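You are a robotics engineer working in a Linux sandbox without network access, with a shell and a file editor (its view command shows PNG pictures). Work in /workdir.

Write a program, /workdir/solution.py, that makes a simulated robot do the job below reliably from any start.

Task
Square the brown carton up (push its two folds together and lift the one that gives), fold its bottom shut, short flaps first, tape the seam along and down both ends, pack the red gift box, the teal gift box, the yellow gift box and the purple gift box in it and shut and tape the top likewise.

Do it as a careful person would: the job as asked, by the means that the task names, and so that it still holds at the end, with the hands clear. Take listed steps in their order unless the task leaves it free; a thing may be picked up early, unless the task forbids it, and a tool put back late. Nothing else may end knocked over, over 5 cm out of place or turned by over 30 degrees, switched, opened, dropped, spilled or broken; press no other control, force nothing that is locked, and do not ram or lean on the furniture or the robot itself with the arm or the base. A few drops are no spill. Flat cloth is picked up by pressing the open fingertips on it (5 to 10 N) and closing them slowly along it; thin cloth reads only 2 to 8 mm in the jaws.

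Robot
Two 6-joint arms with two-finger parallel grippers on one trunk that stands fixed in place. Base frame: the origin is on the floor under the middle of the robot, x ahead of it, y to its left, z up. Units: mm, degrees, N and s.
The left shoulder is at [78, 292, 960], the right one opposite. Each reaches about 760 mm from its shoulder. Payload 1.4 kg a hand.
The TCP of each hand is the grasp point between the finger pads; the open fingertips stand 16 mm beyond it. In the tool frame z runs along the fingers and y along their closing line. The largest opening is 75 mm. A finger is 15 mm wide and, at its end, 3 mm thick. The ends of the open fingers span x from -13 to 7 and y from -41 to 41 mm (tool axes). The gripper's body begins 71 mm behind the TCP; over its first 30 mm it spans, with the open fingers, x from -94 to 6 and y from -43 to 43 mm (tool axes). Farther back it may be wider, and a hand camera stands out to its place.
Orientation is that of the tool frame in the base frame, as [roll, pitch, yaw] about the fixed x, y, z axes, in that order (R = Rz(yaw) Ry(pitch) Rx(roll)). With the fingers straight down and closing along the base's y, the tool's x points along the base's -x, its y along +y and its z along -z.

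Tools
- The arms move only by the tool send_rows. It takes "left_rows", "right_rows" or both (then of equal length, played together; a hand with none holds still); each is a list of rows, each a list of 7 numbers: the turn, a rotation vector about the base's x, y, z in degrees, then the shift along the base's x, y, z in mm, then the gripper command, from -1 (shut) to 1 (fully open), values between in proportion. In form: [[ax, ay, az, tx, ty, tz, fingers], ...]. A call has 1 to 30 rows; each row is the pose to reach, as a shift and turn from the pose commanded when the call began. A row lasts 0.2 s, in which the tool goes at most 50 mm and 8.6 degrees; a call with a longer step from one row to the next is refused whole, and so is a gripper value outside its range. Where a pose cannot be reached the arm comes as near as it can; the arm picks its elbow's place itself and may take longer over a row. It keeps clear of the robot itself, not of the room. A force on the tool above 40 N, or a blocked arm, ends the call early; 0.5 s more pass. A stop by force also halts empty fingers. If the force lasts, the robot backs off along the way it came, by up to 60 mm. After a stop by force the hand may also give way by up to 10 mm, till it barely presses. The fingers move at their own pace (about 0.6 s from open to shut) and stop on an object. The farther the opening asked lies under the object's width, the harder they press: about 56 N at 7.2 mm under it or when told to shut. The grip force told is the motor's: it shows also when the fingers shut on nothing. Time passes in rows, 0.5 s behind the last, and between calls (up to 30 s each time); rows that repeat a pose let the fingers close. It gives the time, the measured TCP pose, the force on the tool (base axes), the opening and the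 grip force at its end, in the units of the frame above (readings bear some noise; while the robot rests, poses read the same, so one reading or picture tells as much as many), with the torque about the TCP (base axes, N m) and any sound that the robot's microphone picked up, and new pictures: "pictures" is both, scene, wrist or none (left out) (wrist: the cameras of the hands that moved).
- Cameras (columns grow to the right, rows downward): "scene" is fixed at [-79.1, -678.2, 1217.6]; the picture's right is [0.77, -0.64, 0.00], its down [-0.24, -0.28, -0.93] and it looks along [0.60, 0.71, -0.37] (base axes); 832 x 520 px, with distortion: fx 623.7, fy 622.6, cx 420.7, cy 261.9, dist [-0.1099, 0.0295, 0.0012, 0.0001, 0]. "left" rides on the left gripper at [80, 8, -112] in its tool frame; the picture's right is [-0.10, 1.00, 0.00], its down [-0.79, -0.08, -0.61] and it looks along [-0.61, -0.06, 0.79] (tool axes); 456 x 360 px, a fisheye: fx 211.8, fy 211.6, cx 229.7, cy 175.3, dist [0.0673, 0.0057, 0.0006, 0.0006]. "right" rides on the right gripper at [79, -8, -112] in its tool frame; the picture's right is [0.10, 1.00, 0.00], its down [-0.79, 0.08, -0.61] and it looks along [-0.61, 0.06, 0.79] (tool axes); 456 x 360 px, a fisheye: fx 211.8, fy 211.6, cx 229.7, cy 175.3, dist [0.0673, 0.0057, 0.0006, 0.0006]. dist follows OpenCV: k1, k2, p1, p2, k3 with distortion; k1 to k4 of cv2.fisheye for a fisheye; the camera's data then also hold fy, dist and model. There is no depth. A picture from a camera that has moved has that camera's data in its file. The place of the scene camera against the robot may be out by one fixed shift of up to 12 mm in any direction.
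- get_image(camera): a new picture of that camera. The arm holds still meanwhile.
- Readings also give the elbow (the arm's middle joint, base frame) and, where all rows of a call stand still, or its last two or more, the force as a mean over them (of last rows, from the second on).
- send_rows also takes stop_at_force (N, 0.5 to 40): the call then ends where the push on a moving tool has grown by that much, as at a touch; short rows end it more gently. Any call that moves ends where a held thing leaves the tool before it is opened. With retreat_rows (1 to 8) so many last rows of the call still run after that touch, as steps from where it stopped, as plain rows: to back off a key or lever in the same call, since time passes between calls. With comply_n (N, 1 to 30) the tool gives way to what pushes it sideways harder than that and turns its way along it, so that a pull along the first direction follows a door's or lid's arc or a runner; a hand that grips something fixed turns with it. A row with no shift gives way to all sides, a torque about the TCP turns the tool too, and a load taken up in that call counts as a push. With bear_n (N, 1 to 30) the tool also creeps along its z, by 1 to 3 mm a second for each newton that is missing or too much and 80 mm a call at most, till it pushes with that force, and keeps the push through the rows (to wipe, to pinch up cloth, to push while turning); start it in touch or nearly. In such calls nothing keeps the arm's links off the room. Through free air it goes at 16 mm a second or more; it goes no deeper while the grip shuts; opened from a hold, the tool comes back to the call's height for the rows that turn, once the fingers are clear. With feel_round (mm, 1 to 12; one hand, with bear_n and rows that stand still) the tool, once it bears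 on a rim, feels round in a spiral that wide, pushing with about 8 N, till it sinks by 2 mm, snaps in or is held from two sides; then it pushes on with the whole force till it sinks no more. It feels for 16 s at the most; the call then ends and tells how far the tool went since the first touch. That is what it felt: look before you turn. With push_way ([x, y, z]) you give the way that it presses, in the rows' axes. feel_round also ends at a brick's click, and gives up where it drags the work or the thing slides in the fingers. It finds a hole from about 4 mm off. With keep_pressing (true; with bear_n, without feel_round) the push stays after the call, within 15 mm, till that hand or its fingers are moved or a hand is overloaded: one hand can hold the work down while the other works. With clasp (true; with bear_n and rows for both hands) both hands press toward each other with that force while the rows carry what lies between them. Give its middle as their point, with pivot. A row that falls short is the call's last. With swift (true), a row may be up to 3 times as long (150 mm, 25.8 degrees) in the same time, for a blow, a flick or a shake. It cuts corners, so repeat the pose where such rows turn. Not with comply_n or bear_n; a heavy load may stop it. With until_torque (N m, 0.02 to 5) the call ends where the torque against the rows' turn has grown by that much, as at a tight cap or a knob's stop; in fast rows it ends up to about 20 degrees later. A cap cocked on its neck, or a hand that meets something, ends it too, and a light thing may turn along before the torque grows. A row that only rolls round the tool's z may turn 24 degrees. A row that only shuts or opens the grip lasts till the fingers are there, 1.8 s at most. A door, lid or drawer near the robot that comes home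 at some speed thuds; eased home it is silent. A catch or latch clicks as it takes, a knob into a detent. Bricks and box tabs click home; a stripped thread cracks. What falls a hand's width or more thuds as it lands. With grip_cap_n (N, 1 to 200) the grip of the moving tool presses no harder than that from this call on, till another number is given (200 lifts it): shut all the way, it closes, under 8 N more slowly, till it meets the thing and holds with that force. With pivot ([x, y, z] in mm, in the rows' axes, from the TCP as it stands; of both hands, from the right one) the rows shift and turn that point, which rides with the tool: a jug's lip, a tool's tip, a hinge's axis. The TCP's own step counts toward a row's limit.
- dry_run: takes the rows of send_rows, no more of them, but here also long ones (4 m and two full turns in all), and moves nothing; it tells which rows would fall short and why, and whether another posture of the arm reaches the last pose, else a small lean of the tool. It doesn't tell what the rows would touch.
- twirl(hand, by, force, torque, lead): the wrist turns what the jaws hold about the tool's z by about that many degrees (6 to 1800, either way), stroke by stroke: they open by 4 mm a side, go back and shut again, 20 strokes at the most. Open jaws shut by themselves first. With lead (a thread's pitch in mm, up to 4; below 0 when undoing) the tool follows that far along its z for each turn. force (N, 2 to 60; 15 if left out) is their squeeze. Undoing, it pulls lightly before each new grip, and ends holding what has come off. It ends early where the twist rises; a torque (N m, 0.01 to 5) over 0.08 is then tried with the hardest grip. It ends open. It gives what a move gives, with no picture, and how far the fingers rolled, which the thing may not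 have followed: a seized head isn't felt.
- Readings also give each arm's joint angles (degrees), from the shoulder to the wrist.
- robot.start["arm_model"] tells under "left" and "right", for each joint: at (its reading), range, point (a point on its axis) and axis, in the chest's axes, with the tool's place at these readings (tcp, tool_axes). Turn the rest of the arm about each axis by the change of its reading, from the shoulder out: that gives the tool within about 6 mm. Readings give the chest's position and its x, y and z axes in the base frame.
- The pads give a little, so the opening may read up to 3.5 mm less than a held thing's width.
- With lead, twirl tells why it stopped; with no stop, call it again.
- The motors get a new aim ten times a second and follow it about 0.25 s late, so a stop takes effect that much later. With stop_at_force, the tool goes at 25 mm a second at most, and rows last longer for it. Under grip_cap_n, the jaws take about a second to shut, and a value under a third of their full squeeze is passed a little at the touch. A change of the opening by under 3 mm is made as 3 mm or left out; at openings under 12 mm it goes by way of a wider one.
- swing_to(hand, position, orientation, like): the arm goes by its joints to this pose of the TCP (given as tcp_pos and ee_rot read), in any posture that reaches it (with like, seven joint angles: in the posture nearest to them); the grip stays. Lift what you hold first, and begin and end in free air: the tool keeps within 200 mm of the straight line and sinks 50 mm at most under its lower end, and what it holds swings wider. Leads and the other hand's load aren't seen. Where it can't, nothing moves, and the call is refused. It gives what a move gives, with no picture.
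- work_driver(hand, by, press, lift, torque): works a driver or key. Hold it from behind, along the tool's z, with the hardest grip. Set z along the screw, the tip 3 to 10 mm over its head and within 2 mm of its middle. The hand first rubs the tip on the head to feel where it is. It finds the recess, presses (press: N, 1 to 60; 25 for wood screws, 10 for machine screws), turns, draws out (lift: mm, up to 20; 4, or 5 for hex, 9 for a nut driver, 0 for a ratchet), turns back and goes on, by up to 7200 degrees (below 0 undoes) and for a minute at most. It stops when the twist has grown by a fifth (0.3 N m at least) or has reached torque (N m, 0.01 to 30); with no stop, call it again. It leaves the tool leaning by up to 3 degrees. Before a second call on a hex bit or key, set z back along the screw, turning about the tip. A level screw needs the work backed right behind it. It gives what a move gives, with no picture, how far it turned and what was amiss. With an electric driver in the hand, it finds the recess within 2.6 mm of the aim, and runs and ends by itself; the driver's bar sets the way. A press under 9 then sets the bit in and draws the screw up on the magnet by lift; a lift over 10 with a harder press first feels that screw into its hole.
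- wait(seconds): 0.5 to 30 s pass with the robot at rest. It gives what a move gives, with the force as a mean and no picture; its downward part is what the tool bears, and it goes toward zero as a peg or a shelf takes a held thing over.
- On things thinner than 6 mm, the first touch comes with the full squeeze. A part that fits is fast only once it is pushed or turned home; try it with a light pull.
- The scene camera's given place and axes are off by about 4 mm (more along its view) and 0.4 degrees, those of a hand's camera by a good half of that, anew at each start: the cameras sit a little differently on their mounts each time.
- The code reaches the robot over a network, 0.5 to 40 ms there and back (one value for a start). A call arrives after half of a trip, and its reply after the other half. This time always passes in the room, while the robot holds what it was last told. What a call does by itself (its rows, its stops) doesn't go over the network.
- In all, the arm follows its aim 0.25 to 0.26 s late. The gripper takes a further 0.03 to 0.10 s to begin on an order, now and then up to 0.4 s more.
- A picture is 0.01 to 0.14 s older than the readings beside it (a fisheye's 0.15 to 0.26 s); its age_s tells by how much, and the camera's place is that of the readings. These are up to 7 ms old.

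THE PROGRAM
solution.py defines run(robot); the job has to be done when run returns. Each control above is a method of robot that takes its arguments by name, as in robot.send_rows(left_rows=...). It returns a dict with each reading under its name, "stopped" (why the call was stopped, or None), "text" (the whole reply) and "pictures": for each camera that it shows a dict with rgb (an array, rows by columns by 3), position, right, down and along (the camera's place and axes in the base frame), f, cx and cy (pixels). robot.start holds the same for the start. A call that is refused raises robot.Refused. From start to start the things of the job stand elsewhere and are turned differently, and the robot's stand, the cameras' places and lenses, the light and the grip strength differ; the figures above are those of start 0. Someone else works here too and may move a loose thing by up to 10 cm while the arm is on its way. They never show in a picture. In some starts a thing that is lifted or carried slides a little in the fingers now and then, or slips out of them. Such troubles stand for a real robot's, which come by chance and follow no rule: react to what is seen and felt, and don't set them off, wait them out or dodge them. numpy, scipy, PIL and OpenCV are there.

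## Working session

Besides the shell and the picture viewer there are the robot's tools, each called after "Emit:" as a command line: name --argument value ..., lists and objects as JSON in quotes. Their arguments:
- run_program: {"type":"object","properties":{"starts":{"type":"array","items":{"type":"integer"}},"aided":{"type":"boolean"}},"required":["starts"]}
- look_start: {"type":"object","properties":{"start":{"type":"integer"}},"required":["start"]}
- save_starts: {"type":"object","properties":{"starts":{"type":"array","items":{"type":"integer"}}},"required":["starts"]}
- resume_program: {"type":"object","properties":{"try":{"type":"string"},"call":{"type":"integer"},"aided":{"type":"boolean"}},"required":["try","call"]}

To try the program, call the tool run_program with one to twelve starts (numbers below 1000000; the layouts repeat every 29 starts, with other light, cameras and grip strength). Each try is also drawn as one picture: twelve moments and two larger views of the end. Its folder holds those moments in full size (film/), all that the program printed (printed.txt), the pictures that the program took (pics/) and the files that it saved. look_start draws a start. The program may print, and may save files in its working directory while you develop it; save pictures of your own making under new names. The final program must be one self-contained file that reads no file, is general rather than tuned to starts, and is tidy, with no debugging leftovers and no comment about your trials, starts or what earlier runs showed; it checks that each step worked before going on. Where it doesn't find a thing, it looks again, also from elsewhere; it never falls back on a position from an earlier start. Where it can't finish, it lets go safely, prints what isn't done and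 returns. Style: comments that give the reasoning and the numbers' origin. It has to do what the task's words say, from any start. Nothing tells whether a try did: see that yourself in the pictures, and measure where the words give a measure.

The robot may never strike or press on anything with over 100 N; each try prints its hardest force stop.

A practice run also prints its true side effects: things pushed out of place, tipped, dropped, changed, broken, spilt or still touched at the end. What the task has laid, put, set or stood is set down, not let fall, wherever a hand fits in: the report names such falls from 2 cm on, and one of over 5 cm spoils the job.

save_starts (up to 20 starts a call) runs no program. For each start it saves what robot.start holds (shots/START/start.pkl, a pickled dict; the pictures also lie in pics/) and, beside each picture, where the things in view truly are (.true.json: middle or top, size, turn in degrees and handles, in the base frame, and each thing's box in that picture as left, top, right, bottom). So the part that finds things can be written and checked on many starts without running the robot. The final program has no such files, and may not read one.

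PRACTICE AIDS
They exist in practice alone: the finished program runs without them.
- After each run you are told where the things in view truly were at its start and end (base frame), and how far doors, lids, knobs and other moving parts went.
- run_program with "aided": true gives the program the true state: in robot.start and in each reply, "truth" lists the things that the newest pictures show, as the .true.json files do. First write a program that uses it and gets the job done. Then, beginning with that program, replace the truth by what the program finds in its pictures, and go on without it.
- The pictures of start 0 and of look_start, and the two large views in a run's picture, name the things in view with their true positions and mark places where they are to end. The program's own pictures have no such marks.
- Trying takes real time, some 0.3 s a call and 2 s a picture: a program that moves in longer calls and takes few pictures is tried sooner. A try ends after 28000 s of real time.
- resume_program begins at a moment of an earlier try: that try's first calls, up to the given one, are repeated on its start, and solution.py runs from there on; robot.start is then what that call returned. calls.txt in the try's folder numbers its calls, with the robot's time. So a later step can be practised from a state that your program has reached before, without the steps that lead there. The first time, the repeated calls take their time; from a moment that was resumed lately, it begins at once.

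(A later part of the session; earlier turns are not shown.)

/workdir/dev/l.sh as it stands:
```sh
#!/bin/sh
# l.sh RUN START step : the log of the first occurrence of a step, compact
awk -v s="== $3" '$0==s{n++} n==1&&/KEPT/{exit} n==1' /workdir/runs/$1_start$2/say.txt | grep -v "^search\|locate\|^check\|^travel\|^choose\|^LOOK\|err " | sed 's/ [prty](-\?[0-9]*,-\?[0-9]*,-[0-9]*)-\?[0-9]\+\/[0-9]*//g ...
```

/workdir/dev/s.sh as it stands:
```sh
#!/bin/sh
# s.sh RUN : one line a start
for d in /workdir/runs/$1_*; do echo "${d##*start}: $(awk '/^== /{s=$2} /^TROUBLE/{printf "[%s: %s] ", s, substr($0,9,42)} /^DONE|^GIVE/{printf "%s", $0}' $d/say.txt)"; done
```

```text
truly, at the end (base frame, mm): brown carton middle [547.0, -114.0, 792.0], turned -55.0 degrees; brown carton left top flap middle [443.0, -97.0, 839.0], turned to 89.9 degrees (shut 90.0, open 0.0); brown carton back top flap middle [453.0, -181.0, 843.0], turned to 90.2 degrees (shut 90.0, open 0.0); brown carton left wall middle [421.0, -66.0, 792.0], turned to 89.2 degrees (shut 90.0, open 0.0); brown carton back wall middle [422.0, -203.0, 792.0], turned to 90.8 degrees (shut 90.0, open 0.0); brown carton front top flap middle [516.0, -135.0, 843.0], turned to 90.3 degrees (shut 90.0, open 0.0); brown carton right top flap middle [526.0, -219.0, 838.0], turned to 91.0 degrees (shut 90.0, open 0.0); gift board middle [482.0, 162.0, 744.0], turned 163.0 degrees; brown carton right wall middle [548.0, -250.0, 792.0], turned to 89.2 degrees (shut 90.0, open 0.0)
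truly, parts that move: brown carton front bottom flap turns from 90 (shut) to 0 (open) degrees: 0 at the start, -1.2 to 90.4 on the way, 90 at the end; brown carton left bottom flap turns from 90 (shut) to 0 (open) degrees: 0 at the start, 0 to 155.7 on the way, 89.7 at the end; brown carton back bottom flap turns from 90 (shut) to 0 (open) degrees: 0 at the start, -10.4 to 90.4 on the way, 90 at the end; brown carton left wall turns from 90 (shut) to 0 (open) degrees: 2 at the start, 2 to 135 on the way, 89.2 at the end; brown carton back wall turns from 90 (shut) to 0 (open) degrees: 178 at the start, 45 to 178 on the way, 90.8 at the end; brown carton left top flap turns from 90 (shut) to 0 (open) degrees: 0 at the start, 0 to 102.8 on the way, 89.9 at the end; brown carton front top flap turns from 90 (shut) to 0 (open) degrees: 0 at the start, -11.9 to 90.3 on the way, 90.3 at the end; brown carton back top flap turns from 90 (shut) to 0 (open) degrees: 0 at the start, -0.2 to 90.3 on the way, 90.2 at the end
Trouble: the left fingertip has missed the lower layer

start 226: the program ran to its end; ended at 1034 s after 614 calls; force stops 0; side effects: none; picture: runs/099_start226/film.png
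truly, at the start (base frame, mm): red gift box middle [505.0, 147.0, 786.0], turned 175.0 degrees; brown carton inside top [437.0, -185.0, 818.0], turned -78.0 degrees; teal gift box middle [406.0, 161.0, 786.0], turned 168.0 degrees; yellow gift box middle [491.0, 48.0, 786.0], turned 170.0 degrees; purple gift box middle [392.0, 62.0, 786.0], turned 177.0 degrees; brown carton left bottom flap middle [390.0, -159.0, 748.0], turned to 0.0 degrees (shut 90.0, open 0.0); brown carton front bottom flap middle [394.0, -194.0, 742.0], turned to 0.0 degrees (shut 90.0, open 0.0); brown carton left wall middle [473.0, -141.0, 748.0], turned to 2.0 degrees (shut 90.0, open 0.0); brown carton back bottom flap middle [426.0, -341.0, 751.0], turned to 0.0 degrees (shut 90.0, open 0.0); gift board middle [448.0, 104.0, 744.0], turned 172.0 degrees; brown carton left top flap middle [556.0, -122.0, 748.0], turned to 0.0 degrees (shut 90.0, open 0.0); brown carton right bottom flap middle [437.0, -374.0, 744.0], turned to -0.0 degrees (shut 90.0, open 0.0); brown carton back wall middle [513.0, -321.0, 751.0], turned to 178.0 degrees (shut 90.0, open 0.0); brown carton right wall middle [520.0, -356.0, 744.0], turned to 2.0 degrees (shut 90.0, open 0.0); brown carton back top flap middle [600.0, -302.0, 751.0], turned to 0.0 degrees (shut 90.0, open 0.0); brown carton right top flap middle [603.0, -337.0, 744.0], turned to -0.0 degrees (shut 90.0, open 0.0)
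truly, at the end (base frame, mm): brown carton middle [529.0, -132.0, 792.0], turned -54.0 degrees; red gift box middle [456.0, -97.0, 785.0], turned 126.0 degrees; teal gift box middle [494.0, -148.0, 782.0], turned -144.0 degrees; yellow gift box middle [394.0, -138.0, 785.0], turned 125.0 degrees; brown carton left top flap middle [401.0, -88.0, 877.0], turned to 0.0 degrees (shut 90.0, open 0.0); brown carton back top flap middle [406.0, -224.0, 881.0], turned to 0.4 degrees (shut 90.0, open 0.0); brown carton left wall middle [401.0, -88.0, 792.0], turned to 89.3 degrees (shut 90.0, open 0.0); brown carton back wall middle [406.0, -224.0, 792.0], turned to 90.7 degrees (shut 90.0, open 0.0); brown carton front top flap middle [528.0, -132.0, 881.0], turned to 0.5 degrees (shut 90.0, open 0.0); brown carton back bottom flap middle [437.0, -202.0, 742.0], turned to 90.0 degrees (shut 90.0, open 0.0); brown carton right top flap middle [534.0, -268.0, 877.0], turned to -0.1 degrees (shut 90.0, open 0.0); gift board middle [448.0, 104.0, 744.0], turned 172.0 degrees; brown carton right wall middle [533.0, -268.0, 792.0], turned to 89.3 degrees (shut 90.0, open 0.0); brown carton right bottom flap middle [511.0, -237.0, 746.0], turned to 89.8 degrees (shut 90.0, open 0.0)
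truly, parts that move: brown carton left bottom flap turns from 90 (shut) to 0 (open) degrees: 0 at the start, 0 to 152.1 on the way, 89.9 at the end; brown carton front bottom flap turns from 90 (shut) to 0 (open) degrees: 0 at the start, -1.2 to 90.3 on the way, 90.2 at the end; brown carton left wall turns from 90 (shut) to 0 (open) degrees: 2 at the start, 2 to 135 on the way, 89.3 at the end; brown carton back bottom flap turns from 90 (shut) to 0 (open) degrees: 0 at the start, -11.4 to 90.3 on the way, 90 at the end; brown carton left top flap turns from 90 (shut) to 0 (open) degrees: 0 at the start, 0 to 0 on the way, 0 at the end; brown carton right bottom flap turns from 90 (shut) to 0 (open) degrees: -0 at the start, -0.6 to 148 on the way, 89.8 at the end; brown carton back wall turns from 90 (shut) to 0 (open) degrees: 178 at the start, 45 to 178 on the way, 90.7 at the end; brown carton right wall turns from 90 (shut) to 0 (open) degrees: 2 at the start, 2 to 135 on the way, 89.3 at the end
Trouble: something is in the right hand's way
Trouble: something is in the right hand's way
Trouble: something is in the right hand's way
Trouble: something is in the right hand's way

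start 227: the program ran to its end; ended at 1431 s after 764 calls; force stops 0; side effects: none; picture: runs/099_start227/film.png
truly, at the start (base frame, mm): red gift box middle [455.0, 30.0, 786.0], turned 19.0 degrees; brown carton inside top [419.0, -168.0, 818.0], turned -86.0 degrees; teal gift box middle [551.0, 57.0, 786.0], turned 12.0 degrees; yellow gift box middle [427.0, 126.0, 786.0], turned 14.0 degrees; purple gift box middle [523.0, 153.0, 786.0], turned 21.0 degrees; brown carton left bottom flap middle [377.0, -135.0, 748.0], turned to 0.0 degrees (shut 90.0, open 0.0); brown carton front bottom flap middle [375.0, -171.0, 742.0], turned to 0.0 degrees (shut 90.0, open 0.0); brown carton left wall middle [461.0, -130.0, 748.0], turned to 2.0 degrees (shut 90.0, open 0.0); gift board middle [489.0, 92.0, 744.0], turned 16.0 degrees; brown carton back bottom flap middle [384.0, -320.0, 751.0], turned to 0.0 degrees (shut 90.0, open 0.0); brown carton left top flap middle [546.0, -125.0, 748.0], turned to 0.0 degrees (shut 90.0, open 0.0); brown carton right bottom flap middle [390.0, -355.0, 744.0], turned to -0.0 degrees (shut 90.0, open 0.0); brown carton back wall middle [473.0, -315.0, 751.0], turned to 178.0 degrees (shut 90.0, open 0.0); brown carton front top flap middle [552.0, -159.0, 742.0], turned to 0.0 degrees (shut 90.0, open 0.0); brown carton right wall middle [475.0, -350.0, 744.0], turned to 2.0 degrees (shut 90.0, open 0.0)
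truly, at the end (base frame, mm): brown carton left top flap middle [475.0, -137.0, 839.0], turned to 89.9 degrees (shut 90.0, open 0.0); brown carton left wall middle [450.0, -108.0, 792.0], turned to 88.9 degrees (shut 90.0, open 0.0); brown carton back top flap middle [492.0, -220.0, 843.0], turned to 90.2 degrees (shut 90.0, open 0.0); brown carton back wall middle [462.0, -244.0, 792.0], turned to 91.1 degrees (shut 90.0, open 0.0); brown carton front top flap middle [550.0, -169.0, 843.0], turned to 90.3 degrees (shut 90.0, open 0.0); brown carton back bottom flap middle [492.0, -220.0, 742.0], turned to 90.0 degrees (shut 90.0, open 0.0); gift board middle [489.0, 92.0, 744.0], turned 16.0 degrees; brown carton right top flap middle [567.0, -252.0, 838.0], turned to 92.0 degrees (shut 90.0, open 0.0); brown carton right wall middle [592.0, -281.0, 792.0], turned to 88.9 degrees (shut 90.0, open 0.0)
truly, parts that move: brown carton left bottom flap turns from 90 (shut) to 0 (open) degrees: 0 at the start, 0 to 154.1 on the way, 89.8 at the end; brown carton front bottom flap turns from 90 (shut) to 0 (open) degrees: 0 at the start, -1.4 to 90.5 on the way, 90.3 at the end; brown carton left wall turns from 90 (shut) to 0 (open) degrees: 2 at the start, 2 to 135 on the way, 88.9 at the end; brown carton back bottom flap turns from 90 (shut) to 0 (open) degrees: 0 at the start, -11 to 90.4 on the way, 90 at the end; brown carton left top flap turns from 90 (shut) to 0 (open) degrees: 0 at the start, 0 to 102.3 on the way, 89.9 at the end; brown carton right bottom flap turns from 90 (shut) to 0 (open) degrees: -0 at the start, -2.1 to 150.2 on the way, 89.7 at the end; brown carton back wall turns from 90 (shut) to 0 (open) degrees: 178 at the start, 45 to 178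 on the way, 91.1 at the end; brown carton front top flap turns from 90 (shut) to 0 (open) degrees: 0 at the start, -10.8 to 90.3 on the way, 90.3 at the end
Trouble: something is in the right hand's way

start 228: the program ran to its end; ended at 520 s after 275 calls; force stops 0; side effects: tape gun is still touched; picture: runs/099_start228/film.png
truly, at the start (base frame, mm): red gift box middle [452.0, 134.0, 786.0], turned -1.0 degrees; brown carton inside top [515.0, -111.0, 818.0], turned -114.0 degrees; teal gift box middle [551.0, 127.0, 786.0], turned -8.0 degrees; yellow gift box middle [459.0, 233.0, 786.0], turned -6.0 degrees; purple gift box middle [558.0, 226.0, 786.0], turned 1.0 degrees; brown carton back bottom flap middle [414.0, -231.0, 751.0], turned to 0.0 degrees (shut 90.0, open 0.0); brown carton front bottom flap middle [475.0, -94.0, 742.0], turned to 0.0 degrees (shut 90.0, open 0.0); brown carton right bottom flap middle [404.0, -265.0, 744.0], turned to -0.0 degrees (shut 90.0, open 0.0); brown carton left bottom flap middle [492.0, -63.0, 748.0], turned to 0.0 degrees (shut 90.0, open 0.0); brown carton back wall middle [496.0, -267.0, 751.0], turned to 178.0 degrees (shut 90.0, open 0.0); brown carton left wall middle [570.0, -97.0, 748.0], turned to 2.0 degrees (shut 90.0, open 0.0); gift board middle [505.0, 180.0, 744.0], turned -4.0 degrees; brown carton back top flap middle [577.0, -302.0, 751.0], turned to 0.0 degrees (shut 90.0, open 0.0); brown carton front top flap middle [637.0, -165.0, 742.0], turned to 0.0 degrees (shut 90.0, open 0.0); brown carton left top flap middle [648.0, -131.0, 748.0], turned to 0.0 degrees (shut 90.0, open 0.0)
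truly, at the end (base frame, mm): brown carton middle [397.0, -198.0, 866.0], turned -50.0 degrees; red gift box middle [452.0, 134.0, 786.0], turned -1.0 degrees; brown carton inside top [456.0, -149.0, 911.0], turned -50.0 degrees; teal gift box middle [551.0, 127.0, 786.0], turned -8.0 degrees; yellow gift box middle [459.0, 233.0, 786.0], turned -6.0 degrees; purple gift box middle [558.0, 226.0, 786.0], turned 1.0 degrees; red tape gun middle [564.0, -573.0, 821.0], turned 28.0 degrees; tape board middle [576.0, -542.0, 744.0], turned -82.0 degrees; brown carton front bottom flap middle [420.0, -178.0, 940.0], turned to 53.0 degrees (shut 90.0, open 0.0); brown carton back bottom flap middle [494.0, -123.0, 940.0], turned to 53.0 degrees (shut 90.0, open 0.0); brown carton left bottom flap middle [409.0, -94.0, 910.0], turned to 94.9 degrees (shut 90.0, open 0.0); brown carton left wall middle [386.0, -65.0, 866.0], turned to 88.2 degrees (shut 90.0, open 0.0); brown carton right bottom flap middle [505.0, -206.0, 914.0], turned to 88.4 degrees (shut 90.0, open 0.0); brown carton back wall middle [518.0, -103.0, 866.0], turned to 91.8 degrees (shut 90.0, open 0.0); brown carton right wall middle [529.0, -236.0, 866.0], turned to 88.2 degrees (shut 90.0, open 0.0); brown carton left top flap middle [386.0, -65.0, 782.0], turned to 0.0 degrees (shut 90.0, open 0.0)
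truly, parts that move: brown carton back bottom flap turns from 90 (shut) to 0 (open) degrees: 0 at the start, -11.8 to 90.3 on the way, 53 at the end; brown carton front bottom flap turns from 90 (shut) to 0 (open) degrees: 0 at the start, -1.3 to 90.3 on the way, 53 at the end; brown carton right bottom flap turns from 90 (shut) to 0 (open) degrees: -0 at the start, -1.1 to 146 on the way, 88.4 at the end; brown carton left bottom flap turns from 90 (shut) to 0 (open) degrees: 0 at the start, 0 to 157.3 on the way, 94.9 at the end; brown carton back wall turns from 90 (shut) to 0 (open) degrees: 178 at the start, 45 to 178 on the way, 91.8 at the end; brown carton left wall turns from 90 (shut) to 0 (open) degrees: 2 at the start, 2 to 135 on the way, 88.2 at the end; brown carton back top flap turns from 90 (shut) to 0 (open) degrees: 0 at the start, 0 to 2.7 on the way, 0.6 at the end; brown carton front top flap turns from 90 (shut) to 0 (open) degrees: 0 at the start, 0 to 0.7 on the way, 0.5 at the end
Trouble: the tape doesn't stick
Trouble: something is in the right hand's way
Trouble: something is in the right hand's way
Trouble: something is in the right hand's way

start 229: the program ran to its end; ended at 1224 s after 673 calls; force stops 0; side effects: none; picture: runs/099_start229/film.png
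truly, at the start (base frame, mm): red gift box middle [433.0, 142.0, 786.0], turned 12.0 degrees; brown carton inside top [430.0, -84.0, 818.0], turned -69.0 degrees; teal gift box middle [532.0, 158.0, 786.0], turned 5.0 degrees; yellow gift box middle [418.0, 241.0, 786.0], turned 7.0 degrees; purple gift box middle [516.0, 257.0, 786.0], turned 14.0 degrees; brown carton left bottom flap middle [379.0, -66.0, 748.0], turned to 0.0 degrees (shut 90.0, open 0.0); brown carton front bottom flap middle [388.0, -100.0, 742.0], turned to 0.1 degrees (shut 90.0, open 0.0); brown carton left wall middle [458.0, -35.0, 748.0], turned to 2.0 degrees (shut 90.0, open 0.0); brown carton back bottom flap middle [443.0, -240.0, 751.0], turned to 0.0 degrees (shut 90.0, open 0.0); brown carton right bottom flap middle [460.0, -271.0, 744.0], turned to -0.0 degrees (shut 90.0, open 0.0); brown carton left top flap middle [537.0, -4.0, 748.0], turned to 0.0 degrees (shut 90.0, open 0.0); gift board middle [475.0, 200.0, 744.0], turned 9.0 degrees; brown carton back wall middle [526.0, -207.0, 751.0], turned to 178.0 degrees (shut 90.0, open 0.0); brown carton front top flap middle [554.0, -35.0, 742.0], turned to 0.1 degrees (shut 90.0, open 0.0); brown carton right wall middle [539.0, -240.0, 744.0], turned to 2.0 degrees (shut 90.0, open 0.0); brown carton back top flap middle [609.0, -175.0, 751.0], turned to 0.0 degrees (shut 90.0, open 0.0)
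truly, at the end (base frame, mm): brown carton middle [544.0, -114.0, 792.0], turned -56.0 degrees; brown carton left top flap middle [441.0, -98.0, 839.0], turned to 90.0 degrees (shut 90.0, open 0.0); brown carton back top flap middle [451.0, -182.0, 843.0], turned to 90.2 degrees (shut 90.0, open 0.0); brown carton left wall middle [418.0, -67.0, 792.0], turned to 88.4 degrees (shut 90.0, open 0.0); brown carton back wall middle [419.0, -204.0, 792.0], turned to 91.6 degrees (shut 90.0, open 0.0); brown carton front top flap middle [512.0, -135.0, 843.0], turned to 90.3 degrees (shut 90.0, open 0.0); brown carton right top flap middle [522.0, -220.0, 839.0], turned to 90.0 degrees (shut 90.0, open 0.0); brown carton back bottom flap middle [451.0, -182.0, 742.0], turned to 90.0 degrees (shut 90.0, open 0.0); gift board middle [475.0, 200.0, 744.0], turned 9.0 degrees; brown carton right wall middle [545.0, -251.0, 792.0], turned to 88.4 degrees (shut 90.0, open 0.0)
truly, parts that move: brown carton left bottom flap turns from 90 (shut) to 0 (open) degrees: 0 at the start, 0 to 152 on the way, 89.7 at the end; brown carton front bottom flap turns from 90 (shut) to 0 (open) degrees: 0.1 at the start, -0.9 to 90.4 on the way, 90 at the end; brown carton left wall turns from 90 (shut) to 0 (open) degrees: 2 at the start, 2 to 135 on the way, 88.4 at the end; brown carton back bottom flap turns from 90 (shut) to 0 (open) degrees: 0 at the start, -10.9 to 90.4 on the way, 90 at the end; brown carton right bottom flap turns from 90 (shut) to 0 (open) degrees: -0 at the start, -0.4 to 147 on the way, 89.7 at the end; brown carton left top flap turns from 90 (shut) to 0 (open) degrees: 0 at the start, 0 to 102.8 on the way, 90 at the end; brown carton back wall turns from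 90 (shut) to 0 (open) degrees: 178 at the start, 45 to 178 on the way, 91.6 at the end; brown carton front top flap turns from 90 (shut) to 0 (open) degrees: 0.1 at the start, -14.7 to 90.3 on the way, 90.3 at the end

start 231: the program ran to its end; ended at 1303 s after 722 calls; force stops 0; side effects: none; picture: runs/099_start231/film.png
truly, at the start (base frame, mm): red gift box middle [461.0, 197.0, 786.0], turned 178.0 degrees; brown carton inside top [418.0, -123.0, 818.0], turned -90.0 degrees; teal gift box middle [362.0, 205.0, 786.0], turned 171.0 degrees; yellow gift box middle [453.0, 97.0, 786.0], turned 173.0 degrees; purple gift box middle [353.0, 106.0, 786.0], turned -180.0 degrees; brown carton left bottom flap middle [378.0, -88.0, 748.0], turned to 0.0 degrees (shut 90.0, open 0.0); brown carton front bottom flap middle [374.0, -123.0, 742.0], turned to 0.0 degrees (shut 90.0, open 0.0); brown carton left wall middle [463.0, -88.0, 748.0], turned to 2.0 degrees (shut 90.0, open 0.0); brown carton back bottom flap middle [373.0, -273.0, 751.0], turned to 0.0 degrees (shut 90.0, open 0.0); gift board middle [407.0, 151.0, 744.0], turned 175.0 degrees; brown carton right bottom flap middle [377.0, -308.0, 744.0], turned to -0.0 degrees (shut 90.0, open 0.0); brown carton back wall middle [462.0, -274.0, 751.0], turned to 178.0 degrees (shut 90.0, open 0.0); brown carton left top flap middle [548.0, -89.0, 748.0], turned to 0.0 degrees (shut 90.0, open 0.0); brown carton front top flap middle [552.0, -124.0, 742.0], turned to 0.0 degrees (shut 90.0, open 0.0); brown carton right wall middle [462.0, -309.0, 744.0], turned to 2.0 degrees (shut 90.0, open 0.0); brown carton back top flap middle [551.0, -274.0, 751.0], turned to 0.0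 degrees (shut 90.0, open 0.0)
truly, at the end (base frame, mm): brown carton middle [561.0, -113.0, 792.0], turned -55.0 degrees; brown carton left top flap middle [456.0, -96.0, 839.0], turned to 90.0 degrees (shut 90.0, open 0.0); brown carton back top flap middle [466.0, -179.0, 843.0], turned to 90.2 degrees (shut 90.0, open 0.0); brown carton left wall middle [435.0, -65.0, 792.0], turned to 89.7 degrees (shut 90.0, open 0.0); brown carton back wall middle [435.0, -201.0, 792.0], turned to 90.3 degrees (shut 90.0, open 0.0); gift board middle [407.0, 151.0, 744.0], turned 175.0 degrees; brown carton front top flap middle [530.0, -135.0, 843.0], turned to 90.3 degrees (shut 90.0, open 0.0); brown carton back bottom flap middle [466.0, -179.0, 742.0], turned to 90.0 degrees (shut 90.0, open 0.0); brown carton right top flap middle [540.0, -218.0, 839.0], turned to 90.9 degrees (shut 90.0, open 0.0); brown carton right wall middle [561.0, -249.0, 792.0], turned to 89.7 degrees (shut 90.0, open 0.0)
truly, parts that move: brown carton left bottom flap turns from 90 (shut) to 0 (open) degrees: 0 at the start, 0 to 153.9 on the way, 89.7 at the end; brown carton front bottom flap turns from 90 (shut) to 0 (open) degrees: 0 at the start, -1 to 90.4 on the way, 90.2 at the end; brown carton left wall turns from 90 (shut) to 0 (open) degrees: 2 at the start, 2 to 135 on the way, 89.7 at the end; brown carton back bottom flap turns from 90 (shut) to 0 (open) degrees: 0 at the start, -11.5 to 90.4 on the way, 90 at the end; brown carton right bottom flap turns from 90 (shut) to 0 (open) degrees: -0 at the start, -1.3 to 144.5 on the way, 89.7 at the end; brown carton back wall turns from 90 (shut) to 0 (open) degrees: 178 at the start, 45 to 178 on the way, 90.3 at the end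; brown carton left top flap turns from 90 (shut) to 0 (open) degrees: 0 at the start, 0 to 102.3 on the way, 90 at the end; brown carton front top flap turns from 90 (shut) to 0 (open) degrees: 0 at the start, -8.8 to 90.3 on the way, 90.3 at the end
```

```bash
cd /workdir; dev/s.sh 099 | cut -c1-330; for s in 206 207 224 226 227 228; do echo $s $(awk '$4>$3' runs/099_start$s/miss.txt | tr '\n' ';'); done; cat runs/099_*/say.txt | grep ^guard | awk '{if(!($2 in m)||$3<m[$2])m[$2]=$3; n[$2]++} END{for(k in m)print k,m[k],n[k]}'
```

```text
206: [tape: something is in the right hand's way] [tape: something is in the right hand's way] [pack0: not where it was: red] DONE
207: [back: the two hands find no room to work togethe] [back: the two hands find no room to work togethe] [back: the two hands find no room to work togethe] [tip: something is in the right hand's way] [tip: something is in the right hand's way] [tip: something is in the right hand's way] [tip: something is in the right hand's w
214: DONE
215: DONE
218: DONE
224: [tape: something is in the right hand's way] [tape: something is in the right hand's way] [tape: something is in the right hand's way] [pack1: not where it was: teal] DONE
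225: [open: the left fingertip has missed the lower la] DONE
226: [pack3: something is in the right hand's way] [pack3: something is in the right hand's way] [pack3: something is in the right hand's way] [pack3: something is in the right hand's way] GIVE UP too many tries
227: [tape: something is in the right hand's way] DONE
228: [tape: the tape doesn't stick] [tape: something is in the right hand's way] [tape: something is in the right hand's way] [tape: something is in the right hand's way] GIVE UP something is in the right hand's way
229: DONE
231: DONE
206 tape_off+12 right 14 16.1;tape_off+12 right 14 21.1;
207 clasp+20 right 14 15.1;clasp+20 right 14 14.5;clasp+20 right 14 14.8;clasp+20 right 14 16.4;clasp+20 right 14 17.3;
224 tape_off+12 right 14 27.7;tape_off+12 right 14 26.8;tape_off+12 right 14 27.8;
226 pick+5 right 14 27.6;pick+5 right 14 27.4;pick+5 right 14 27.9;pick+5 right 14 27.6;
227 tape_off+12 right 14 16.5;
228 put_gun+4 right 14 78.5;put_gun+4 right 14 77.9;put_gun+4 right 14 79.1;
tape_off 17 9
tape_on 12 2
clasp 26 1
pull_square 2 11
fold_short 15 52
grip 19 3
```

```bash
cd /workdir; dev/l.sh 099 224 tape 190 | sed -n '/^holder/,/^TROUBLE/p' | head -48; dev/l.sh 099 206 tape 190 | sed -n '/^press/,/^TROUBLE/p' | head -24
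```

```text
holder 55
246 492s r(226,-57,-13) e(60,-57,7) F(0,0,0) o22 
247 494s r(167,-2,-20) e(1,-2,0) F(0,0,0) o22 
248 498s l(-52,1,79) e(-2,1,4) F(1,0,-1) o74 
sight [2.1 1.6 2.2] 92 95
band [-0.2 -0.7] 50 16
250 500s l(-51,1,56) e(-1,1,-2) F(0,0,0) o74 r(147,-2,-41) e(3,-2,-1) F(0,0,0) o22 
251 501s r(142,1,-40) e(-2,1,0) F(0,0,0) o22 
252 502s l(-50,-2,58) e(0,-2,0) F(0,0,1) o74 
253 506s l(-52,-3,11) e(-2,-3,1) F(0,0,-11) o50 L71/13 
254 508s l(-51,-2,13) e(-1,-2,7) F(2,0,-14) o50 L84/15 r(123,-2,-41) e(-3,-2,-1) F(-1,-1,0) o22 | (447,-140,866)y-50 BBF=90 FBF=90
256 510s l(-51,-1,12) e(-1,-1,6) F(3,0,-15) o50 L84/14 r(124,-1,-40) e(-2,-1,0) F(-6,0,0) o22 L49/13 rip
257 512s r(123,-1,-19) e(-3,-1,-1) F(-6,0,1) o22 L52/13 rip | (447,-140,866)y-50 BBF=90 FBF=90
slid -2.9
259 516s r(86,-1,19) e(-14,-1,-2) F(0,-1,0) o22 rip
260 520s r(74,-1,18) e(4,-1,0) F(-1,0,-9) o22 rip
261 522s r(46,0,18) e(1,0,0) F(-1,0,-9) o22 rip | (447,-140,866)y-50 BBF=90 FBF=90
press 2.6 11.0 [[0.31 -0.51 0.8] [0.53 -0.61 -0.59]]
263 528s l(-51,-2,59) e(-1,-2,-1) F(0,0,0) o50 
264 535s l(-79,85,109) e(9,27,59) F(1,0,-1) 
265 536s l(-88,59,55) e(0,1,5) F(1,-1,-1) 
266 538s l(-88,59,24) e(0,1,4) F(1,0,0) 
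267 541s l(-85,61,12) e(3,3,6) F(0,-1,-13) L89/17 | (447,-140,866)y-50 BBF=90 FBF=90
269 544s r(-1,1,18) e(-6,1,0) F(-1,0,-7) o22 rip
270 547s r(-39,0,18) e(-4,0,-1) F(0,0,-7) o22 rip, rip, rip
271 550s r(-67,-1,17) e(-2,-1,-1) F(0,0,-7) o22 rip
272 552s r(-93,0,17) e(-3,0,-1) F(0,0,-6) o22 rip, rip
273 556s r(-133,-2,-10) e(3,-2,0) F(0,0,0) o22 | (447,-140,866)y-50 BBF=90 FBF=90
275 558s r(-125,-3,-13) e(1,-3,-1) F(3,1,-1) o22 
slid 0.8
276 559s l(-98,61,-20) e(-9,3,-26) F(-1,-1,-8) r(-97,-18,-5) e(29,-18,9) F(3,0,-1) o22 rip | BBF=90 FBF=90
278 560s l(-120,62,-69) e(-31,4,-75) F(0,0,-1) r(-80,-24,-19) e(46,-24,13) F(1,1,-1) o22 
TROUBLE something is in the right hand's way | BBF=90 FBF=90
press 3.1 20.5 [[-0.66 -0.22 -0.72] [0.68 -0.59 -0.44]]
256 499s l(-50,0,63) e(0,0,3) F(0,0,-1) o50 
257 503s l(-87,59,53) e(1,1,3) F(-1,0,0) 
258 504s l(-88,58,23) e(0,0,3) F(0,0,0) 
259 508s l(-86,57,12) e(2,-1,6) F(1,0,-15) L90/16 | (446,-143,866)y-52 BBF=90 FBF=90
261 510s l(-87,59,12) e(1,1,6) F(1,-1,-15) L90/16 r(-2,1,16) e(-7,1,-2) F(-1,-1,-6) o22 rip, rip
262 513s r(-38,-1,17) e(-3,-1,-1) F(0,0,-7) o22 rip, rip
263 516s r(-65,-3,17) e(0,-3,-1) F(0,1,-7) o22 rip
264 519s r(-91,-1,17) e(-1,-1,-1) F(-1,0,-6) o22 rip
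265 522s r(-135,0,-11) e(1,0,-1) F(0,0,0) o22 rip | (446,-143,866)y-52 BBF=90 FBF=90
267 524s r(-125,-4,-14) e(1,-4,-2) F(4,1,-1) o22 
slid 0.9
268 526s l(-88,58,13) e(1,0,7) F(-2,0,-14) L90/17 r(-126,-1,-14) e(0,-1,0) F(8,2,-2) o22 rip | (446,-144,866)y-52 BBF=90 FBF=90
270 527s r(-125,0,-28) e(1,0,4) F(8,2,-2) o22 | (446,-144,866)y-52 BBF=90 FBF=90
272 529s l(-84,62,13) e(5,4,7) F(-3,0,-14) L92/18 r(-104,-16,-47) e(22,-16,3) F(4,1,0) o22 rip
TROUBLE something is in the right hand's way | (486,-136,867)y-33 BBF=90 FBF=90
```

```bash
cd /workdir; dev/l.sh 099 207 tape 170 | sed -n '/^press/,/^LOOK/p' | head -30; dev/l.sh 099 207 tip 170 | head -14;  dev/l.sh 099 226 pack3 170 | head -24
```

```text
press 5.2 18.1 [[-0.53 -0.1 -0.84] [0.75 -0.51 -0.41]]
246 491s l(-50,0,63) e(0,0,3) F(0,0,-1) o50 
247 494s l(-88,64,54) e(0,6,4) F(1,-1,-1) 
248 496s l(-88,62,24) e(0,4,4) F(1,-1,-1) 
249 499s l(-86,60,13) e(2,2,7) F(1,-1,-13) L91/17 | (493,-143,866)y-50 BBF=90 FBF=90
251 502s r(-3,0,14) e(-8,0,-5) F(-1,0,-7) o22 rip, rip
252 505s r(-37,0,15) e(-2,0,-4) F(0,0,-7) o22 rip, rip
253 507s r(-68,-1,15) e(-3,-1,-3) F(0,1,-7) o22 rip
254 510s r(-89,-1,15) e(1,-1,-3) F(-1,0,-6) o22 rip
255 514s r(-134,-1,-12) e(2,-1,-2) F(0,0,0) o22 rip | (493,-143,866)y-50 BBF=90 FBF=90
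257 516s r(-125,-6,-13) e(1,-6,-1) F(4,2,-1) o22 
slid 0.9
258 517s l(-87,60,14) e(2,2,8) F(-1,-1,-13) L91/18 r(-125,-2,-14) e(1,-2,0) F(7,1,-2) o22 rip | (494,-143,866)y-50 BBF=90 FBF=90
260 519s r(-125,0,-29) e(1,0,3) F(8,2,-2) o22 | (494,-143,866)y-50 BBF=90 FBF=90
262 520s l(-84,63,14) e(4,5,8) F(-1,-1,-12) L92/18 r(-105,-14,-47) e(21,-14,3) F(5,1,-1) o22 rip | (530,-135,868)y-32 BBF=90 FBF=90
264 523s l(-82,66,14) e(7,8,8) F(-2,-1,-12) L94/19 r(-101,-11,-49) e(28,-11,1) F(2,1,-1) o22 snap
265 526s l(-90,61,13) e(-1,3,-7) F(-1,0,1) r(-164,1,-29) e(2,1,1) F(0,-1,0) o22 
266 534s l(-391,176,132) e(140,74,61) F(-1,0,0) r(-164,2,-31) e(-290,2,-111) F(0,-1,0) o22 
267 536s l(-531,102,73) e(1,0,2) F(0,0,-2) 
268 542s r(38,125,85) e(-88,125,5) F(0,-1,0) o22 
269 544s r(126,3,84) e(0,3,4) F(0,0,0) o22 
270 551s r(420,-272,54) e(87,5,122) F(0,0,-1) o22 
271 554s r(338,-275,-61) e(4,2,7) F(0,1,-2) o22 
272 555s r(336,-277,-111) e(3,0,7) F(0,1,-2) o22 
273 556s r(336,-277,-131) e(2,0,4) F(0,1,-2) o22 
274 558s r(338,-273,-136) e(4,4,7) F(0,0,-4) o22 
275 560s r(339,-271,-140) e(5,6,6) F(0,-1,-3) o22 
276 562s r(332,-277,-149) e(-2,0,-6) F(0,0,-1) o52 
277 564s r(334,-277,-79) e(0,0,-6) F(0,-1,1) o52 
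278 570s l(-444,44,76) e(-1,0,0) F(0,0,0) o75 r(-176,-166,75) e(2,3,-1) F(0,0,1) o75 

== tip
spot [ 500. -150. 744.] 17.7
both [44.88 0 0 58.87] 11.9 -2.5 0.0 0.0 [[-0.21 -0.49 -0.85] [0.9 0.24 -0.36]] [[-0.33 0.03 -0.94] [0.32 0.95 -0.08]]
323 607s l(-420,200,78) e(-266,240,97) F(0,0,-2) o75 r(155,-44,-16) e(1,-4,2) F(0,1,0) 
324 611s l(-154,-40,-18) e(-1,0,0) F(0,0,0) 
sight [ 0.5 3.4 -0.8] [-0.5 -0.5 1.8] 83 100
327 612s l(-136,-41,-32) e(-2,-1,2) F(1,0,-1) r(129,-45,-47) e(-4,-5,-14) F(1,1,1) 
TROUBLE something is in the right hand's way | (548,-128,866)y-25 BBF=90 FBF=90
331 613s l(-148,-52,-26) e(-1,-2,0) F(1,0,0) r(133,-62,-44) e(2,-1,2) F(0,0,0) 
332 614s l(-162,-60,-21) e(0,2,-2) F(0,0,1) 
333 616s r(139,-76,-44) e(0,3,2) F(0,-1,0) 
334 618s l(-160,-61,60) e(1,1,-9) F(-1,0,1) r(138,-78,35) e(-1,0,-6) F(0,0,0) 
335 625s l(-415,200,75) e(5,1,-1) F(0,0,1) o75 r(-274,-110,73) e(3,1,-3) F(0,0,2) o75 

== pack3
pack purple 5.1 6.0 9.3 18.0 4.4 4.0
478 850s l(-543,118,146) e(3,0,0) F(0,0,-1) o75 r(-236,81,46) e(3,-2,1) F(0,0,0) o75 
close purple [-1.4 -0.6 -0.2 0. 0. ] 100 42 42
480 851s r(-237,83,21) e(3,2,5) F(0,0,-1) o75 
481 852s r(-239,81,16) e(0,0,-1) F(0,0,-1) o75 
close purple [-0.3 -0.8 0. 0. 0. ] 100 42 42
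483 854s r(-240,80,-24) e(-1,0,2) F(0,0,-1) o75 
484 856s r(-240,79,-27) e(-1,-1,-2) F(0,0,-1) o52 
grip [52.4]
485 858s r(-239,78,61) e(0,-2,-9) F(0,0,1) o52 
486 863s r(-2,-33,175) e(-1,2,-3) F(0,-1,1) o52 
sight [-0.2 0.3 1.6] 98 52
488 864s 
489 865s r(-1,-35,178) e(0,-1,0) F(0,0,1) o52 | (467,-178,792)y-54 BBF=90 FBF=90 p(1,-24,151)0/18
491 868s r(3,-38,73) e(4,-2,3) F(0,0,0) o52 
492 869s r(-1,-38,31) e(0,0,1) F(0,0,-1) o52 | (467,-178,792)y-54 BBF=90 p(1,-35,2)0/1
494 871s r(-1,-37,-19) e(0,1,1) F(0,0,-1) o52 
495 872s r(-1,-37,-28) e(0,1,1) F(0,0,-1) o52 
496 874s r(-1,-39,-29) e(0,-1,0) F(0,0,-1) o66 
497 876s r(-3,-28,110) e(-2,3,-4) F(0,0,1) o66 | (467,-178,792)y-54 BBF=90
inside purple 0.0
500 880s l(-456,66,151) e(-1,2,1) F(0,0,-1) o75 r(-178,-134,149) e(2,1,-1) F(0,0,1) o75 
```

```bash
cd /workdir; dev/l.sh 099 228 tape 170 | sed -n '/^close/,$p' | head -64
```

```text
close gun [-4.6 -1.1 0.2 0. 0. ] 79 41 52
217 422s r(344,-240,-94) e(0,2,4) F(1,0,-1) o52 
218 423s r(345,-242,-98) e(1,0,0) F(0,0,-1) o52 
close gun [ 1.3 -0. 0. 0. 0. ] 69 38 55
220 425s r(345,-241,-142) e(0,-1,1) F(0,0,-1) o52 
221 427s r(345,-242,-144) e(0,-1,-1) F(0,0,-1) o22 
grip [21.8]
222 431s r(364,-296,-144) e(1,0,-2) F(0,0,2) o22 
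223 432s r(365,-295,-145) e(1,0,1) F(0,1,-2) o22 
224 434s r(363,-295,-145) e(0,0,-2) F(0,0,-1) o52 
225 436s r(363,-297,-78) e(0,-1,-5) F(0,0,1) o52 
226 442s l(-424,85,77) e(-3,0,1) F(0,0,-1) o75 r(-159,-130,78) e(0,1,2) F(0,0,-1) o75 
230 449s l(-510,145,71) e(-2,0,0) F(0,0,0) o75 r(366,-257,-66) e(-2,1,2) F(0,0,0) o52 
close gun [ 7.5 -1.3 -0.7 0. 0. ] 95 54 57
232 450s r(373,-255,-94) e(0,-1,4) F(0,0,-1) o52 
233 451s r(374,-254,-99) e(0,-1,-1) F(0,0,-1) o52 
close gun [-1.1 3.3 0.2 0. 0. ] 82 45 55
235 453s r(371,-252,-141) e(0,0,1) F(0,0,-1) o52 
236 456s r(371,-252,-143) e(1,0,0) F(0,0,-1) o22 
grip [21.8]
237 459s r(371,-249,-72) e(0,3,-5) F(0,-2,0) o21 
holder 52
238 466s r(221,-109,21) e(55,-109,41) F(0,1,0) o15 
239 468s r(165,-6,-20) e(-1,-6,0) F(0,2,-1) o15 
240 473s l(-51,-2,76) e(-1,-2,1) F(0,0,0) o75 
sight [-0.9 1.7 0.2] 89 99
band [0. 0.] 0 0
242 474s l(-50,-1,60) e(0,-1,2) F(0,0,0) o75 r(140,-8,-47) e(-4,-8,-7) F(0,1,0) o15 
243 475s l(-50,-1,56) e(0,-1,-2) F(0,0,0) o75 r(142,-1,-40) e(-2,-1,0) F(0,1,0) o15 
244 476s r(145,1,-39) e(1,1,1) F(0,1,0) o15 
245 480s l(-51,0,13) e(-1,0,3) F(1,0,-12) o50 L80/15 
246 482s l(-49,0,16) e(1,0,10) F(2,0,-13) o50 L87/16 r(114,-1,-42) e(-12,-1,-2) F(0,1,0) o15 | (454,-147,866)y-50 BBF=90 FBF=90
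248 485s l(-49,0,15) e(1,0,9) F(3,0,-14) o50 L87/15 r(35,-18,-42) e(-91,-18,-2) F(0,0,1) o15 
249 487s r(34,-6,-10) e(-92,-6,8) F(0,1,0) o15 | (454,-147,866)y-50 BBF=90 FBF=90
slid -92.4
TROUBLE the tape doesn't stick | (454,-147,866)y-50 BBF=90 FBF=90
254 489s l(36,1,37) e(3,1,10) F(1,0,-2) o50 r(189,3,169) e(-1,-2,-1) F(0,2,0) o15 
255 491s l(36,1,54) e(3,1,6) F(0,0,-1) o50 
256 492s r(203,-10,165) e(-2,-2,-5) F(0,1,1) o15 
257 496s l(17,0,191) e(1,2,-4) F(-1,0,1) o50 r(205,-11,298) e(-1,-3,-4) F(0,1,0) o15 
258 502s r(466,-221,-26) e(3,31,42) F(0,-2,-6) o15 
259 504s r(468,-226,-30) e(5,26,38) F(1,-3,-8) o15 
260 505s r(489,-222,-50) e(26,30,68) F(1,-3,-14) o14 
TROUBLE something is in the right hand's way
261 507s l(17,1,192) e(0,0,2) F(0,0,0) o50 r(488,-221,-45) e(-1,2,5) F(0,-1,-1) o14 
262 508s l(16,1,195) e(-1,1,1) F(0,0,0) o50 
263 509s r(487,-219,-44) e(-2,3,2) F(0,-1,-1) o14 
264 510s 
265 511s r(482,-230,-37) e(18,22,31) F(-2,-6,-6) o14 
266 513s r(490,-225,-50) e(27,27,68) F(1,-3,-14) o14 
TROUBLE something is in the right hand's way
267 515s l(16,2,197) e(0,1,2) F(1,0,0) o50 r(490,-224,-45) e(0,1,5) F(1,0,-1) o14 
268 516s l(15,1,200) e(-1,0,0) F(0,0,0) o50 
269 516s r(490,-223,-45) e(0,2,1) F(0,-1,0) o14 
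270 517s 
271 519s r(482,-234,-32) e(19,18,36) F(-1,-3,-7) o14 
272 520s r(493,-226,-49) e(30,26,69) F(1,-2,-14) o14 
TROUBLE something is in the right hand's way
GIVE UP something is in the right hand's way | (458,-150,866)y-50 BBF=53 FBF=53
```

```bash
cd /workdir; cat dev/pic.py; ls runs/099_start228/pics | tail -22 | tr '\n' ' '; python3 dev/pic.py 099 228 h380 241 247 251 252 273 274
```

```text
"pic.py run start [height] call... : the pictures of these calls side by side -> dev/z.png"
import sys,glob,cv2,numpy as np
d=f'/workdir/runs/{sys.argv[1]}_start{sys.argv[2]}/'
calls=[int(l.split()[0]) for l in open(d+'calls.txt') if 'get_image' in l]
fs=sorted(glob.glob(d+'pics/*.png'),key=lambda p:int(p.split('/')[-1].split('_')[0]))[3:]
M=dict(zip(calls[::-1],fs[::-1])); A=[int(a) for a in sys.argv[3:] if a[0]!='h']; H=int(next((a[1:] for a in sys.argv[3:] if a[0]=='h'),400))
ims=[]
for c in A:
    c=min(M,key=lambda k:abs(k-c)); im=cv2.imread(M[c]); im=cv2.resize(im,(im.shape[1]*H//im.shape[0],H)); cv2.putText(im,str(c),(5,20),0,.7,(0,255,255),2); ims.append(im)
rows=[[]]
for im in ims:
    if sum(i.shape[1] for i in rows[-1])+im.shape[1]>1700: rows.append([])
    rows[-1].append(im)
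rows=[np.hstack(r) for r in rows]; W=max(r.shape[1] for r in rows)
cv2.imwrite('/workdir/dev/z.png',np.vstack([np.pad(r,((0,0),(0,W-r.shape[1]),(0,0))) for r in rows]))
262_right.json 262_right.png 265_right.json 265_right.png 273_left.json 273_left.png 279_scene.json 279_scene.png 282_scene.json 282_scene.png 283_scene.json 283_scene.png 284_right.json 284_right.png 285_left.json 285_left.png 306_scene.json 306_scene.png 307_right.json 307_right.png 308_left.json 308_left.png 
```

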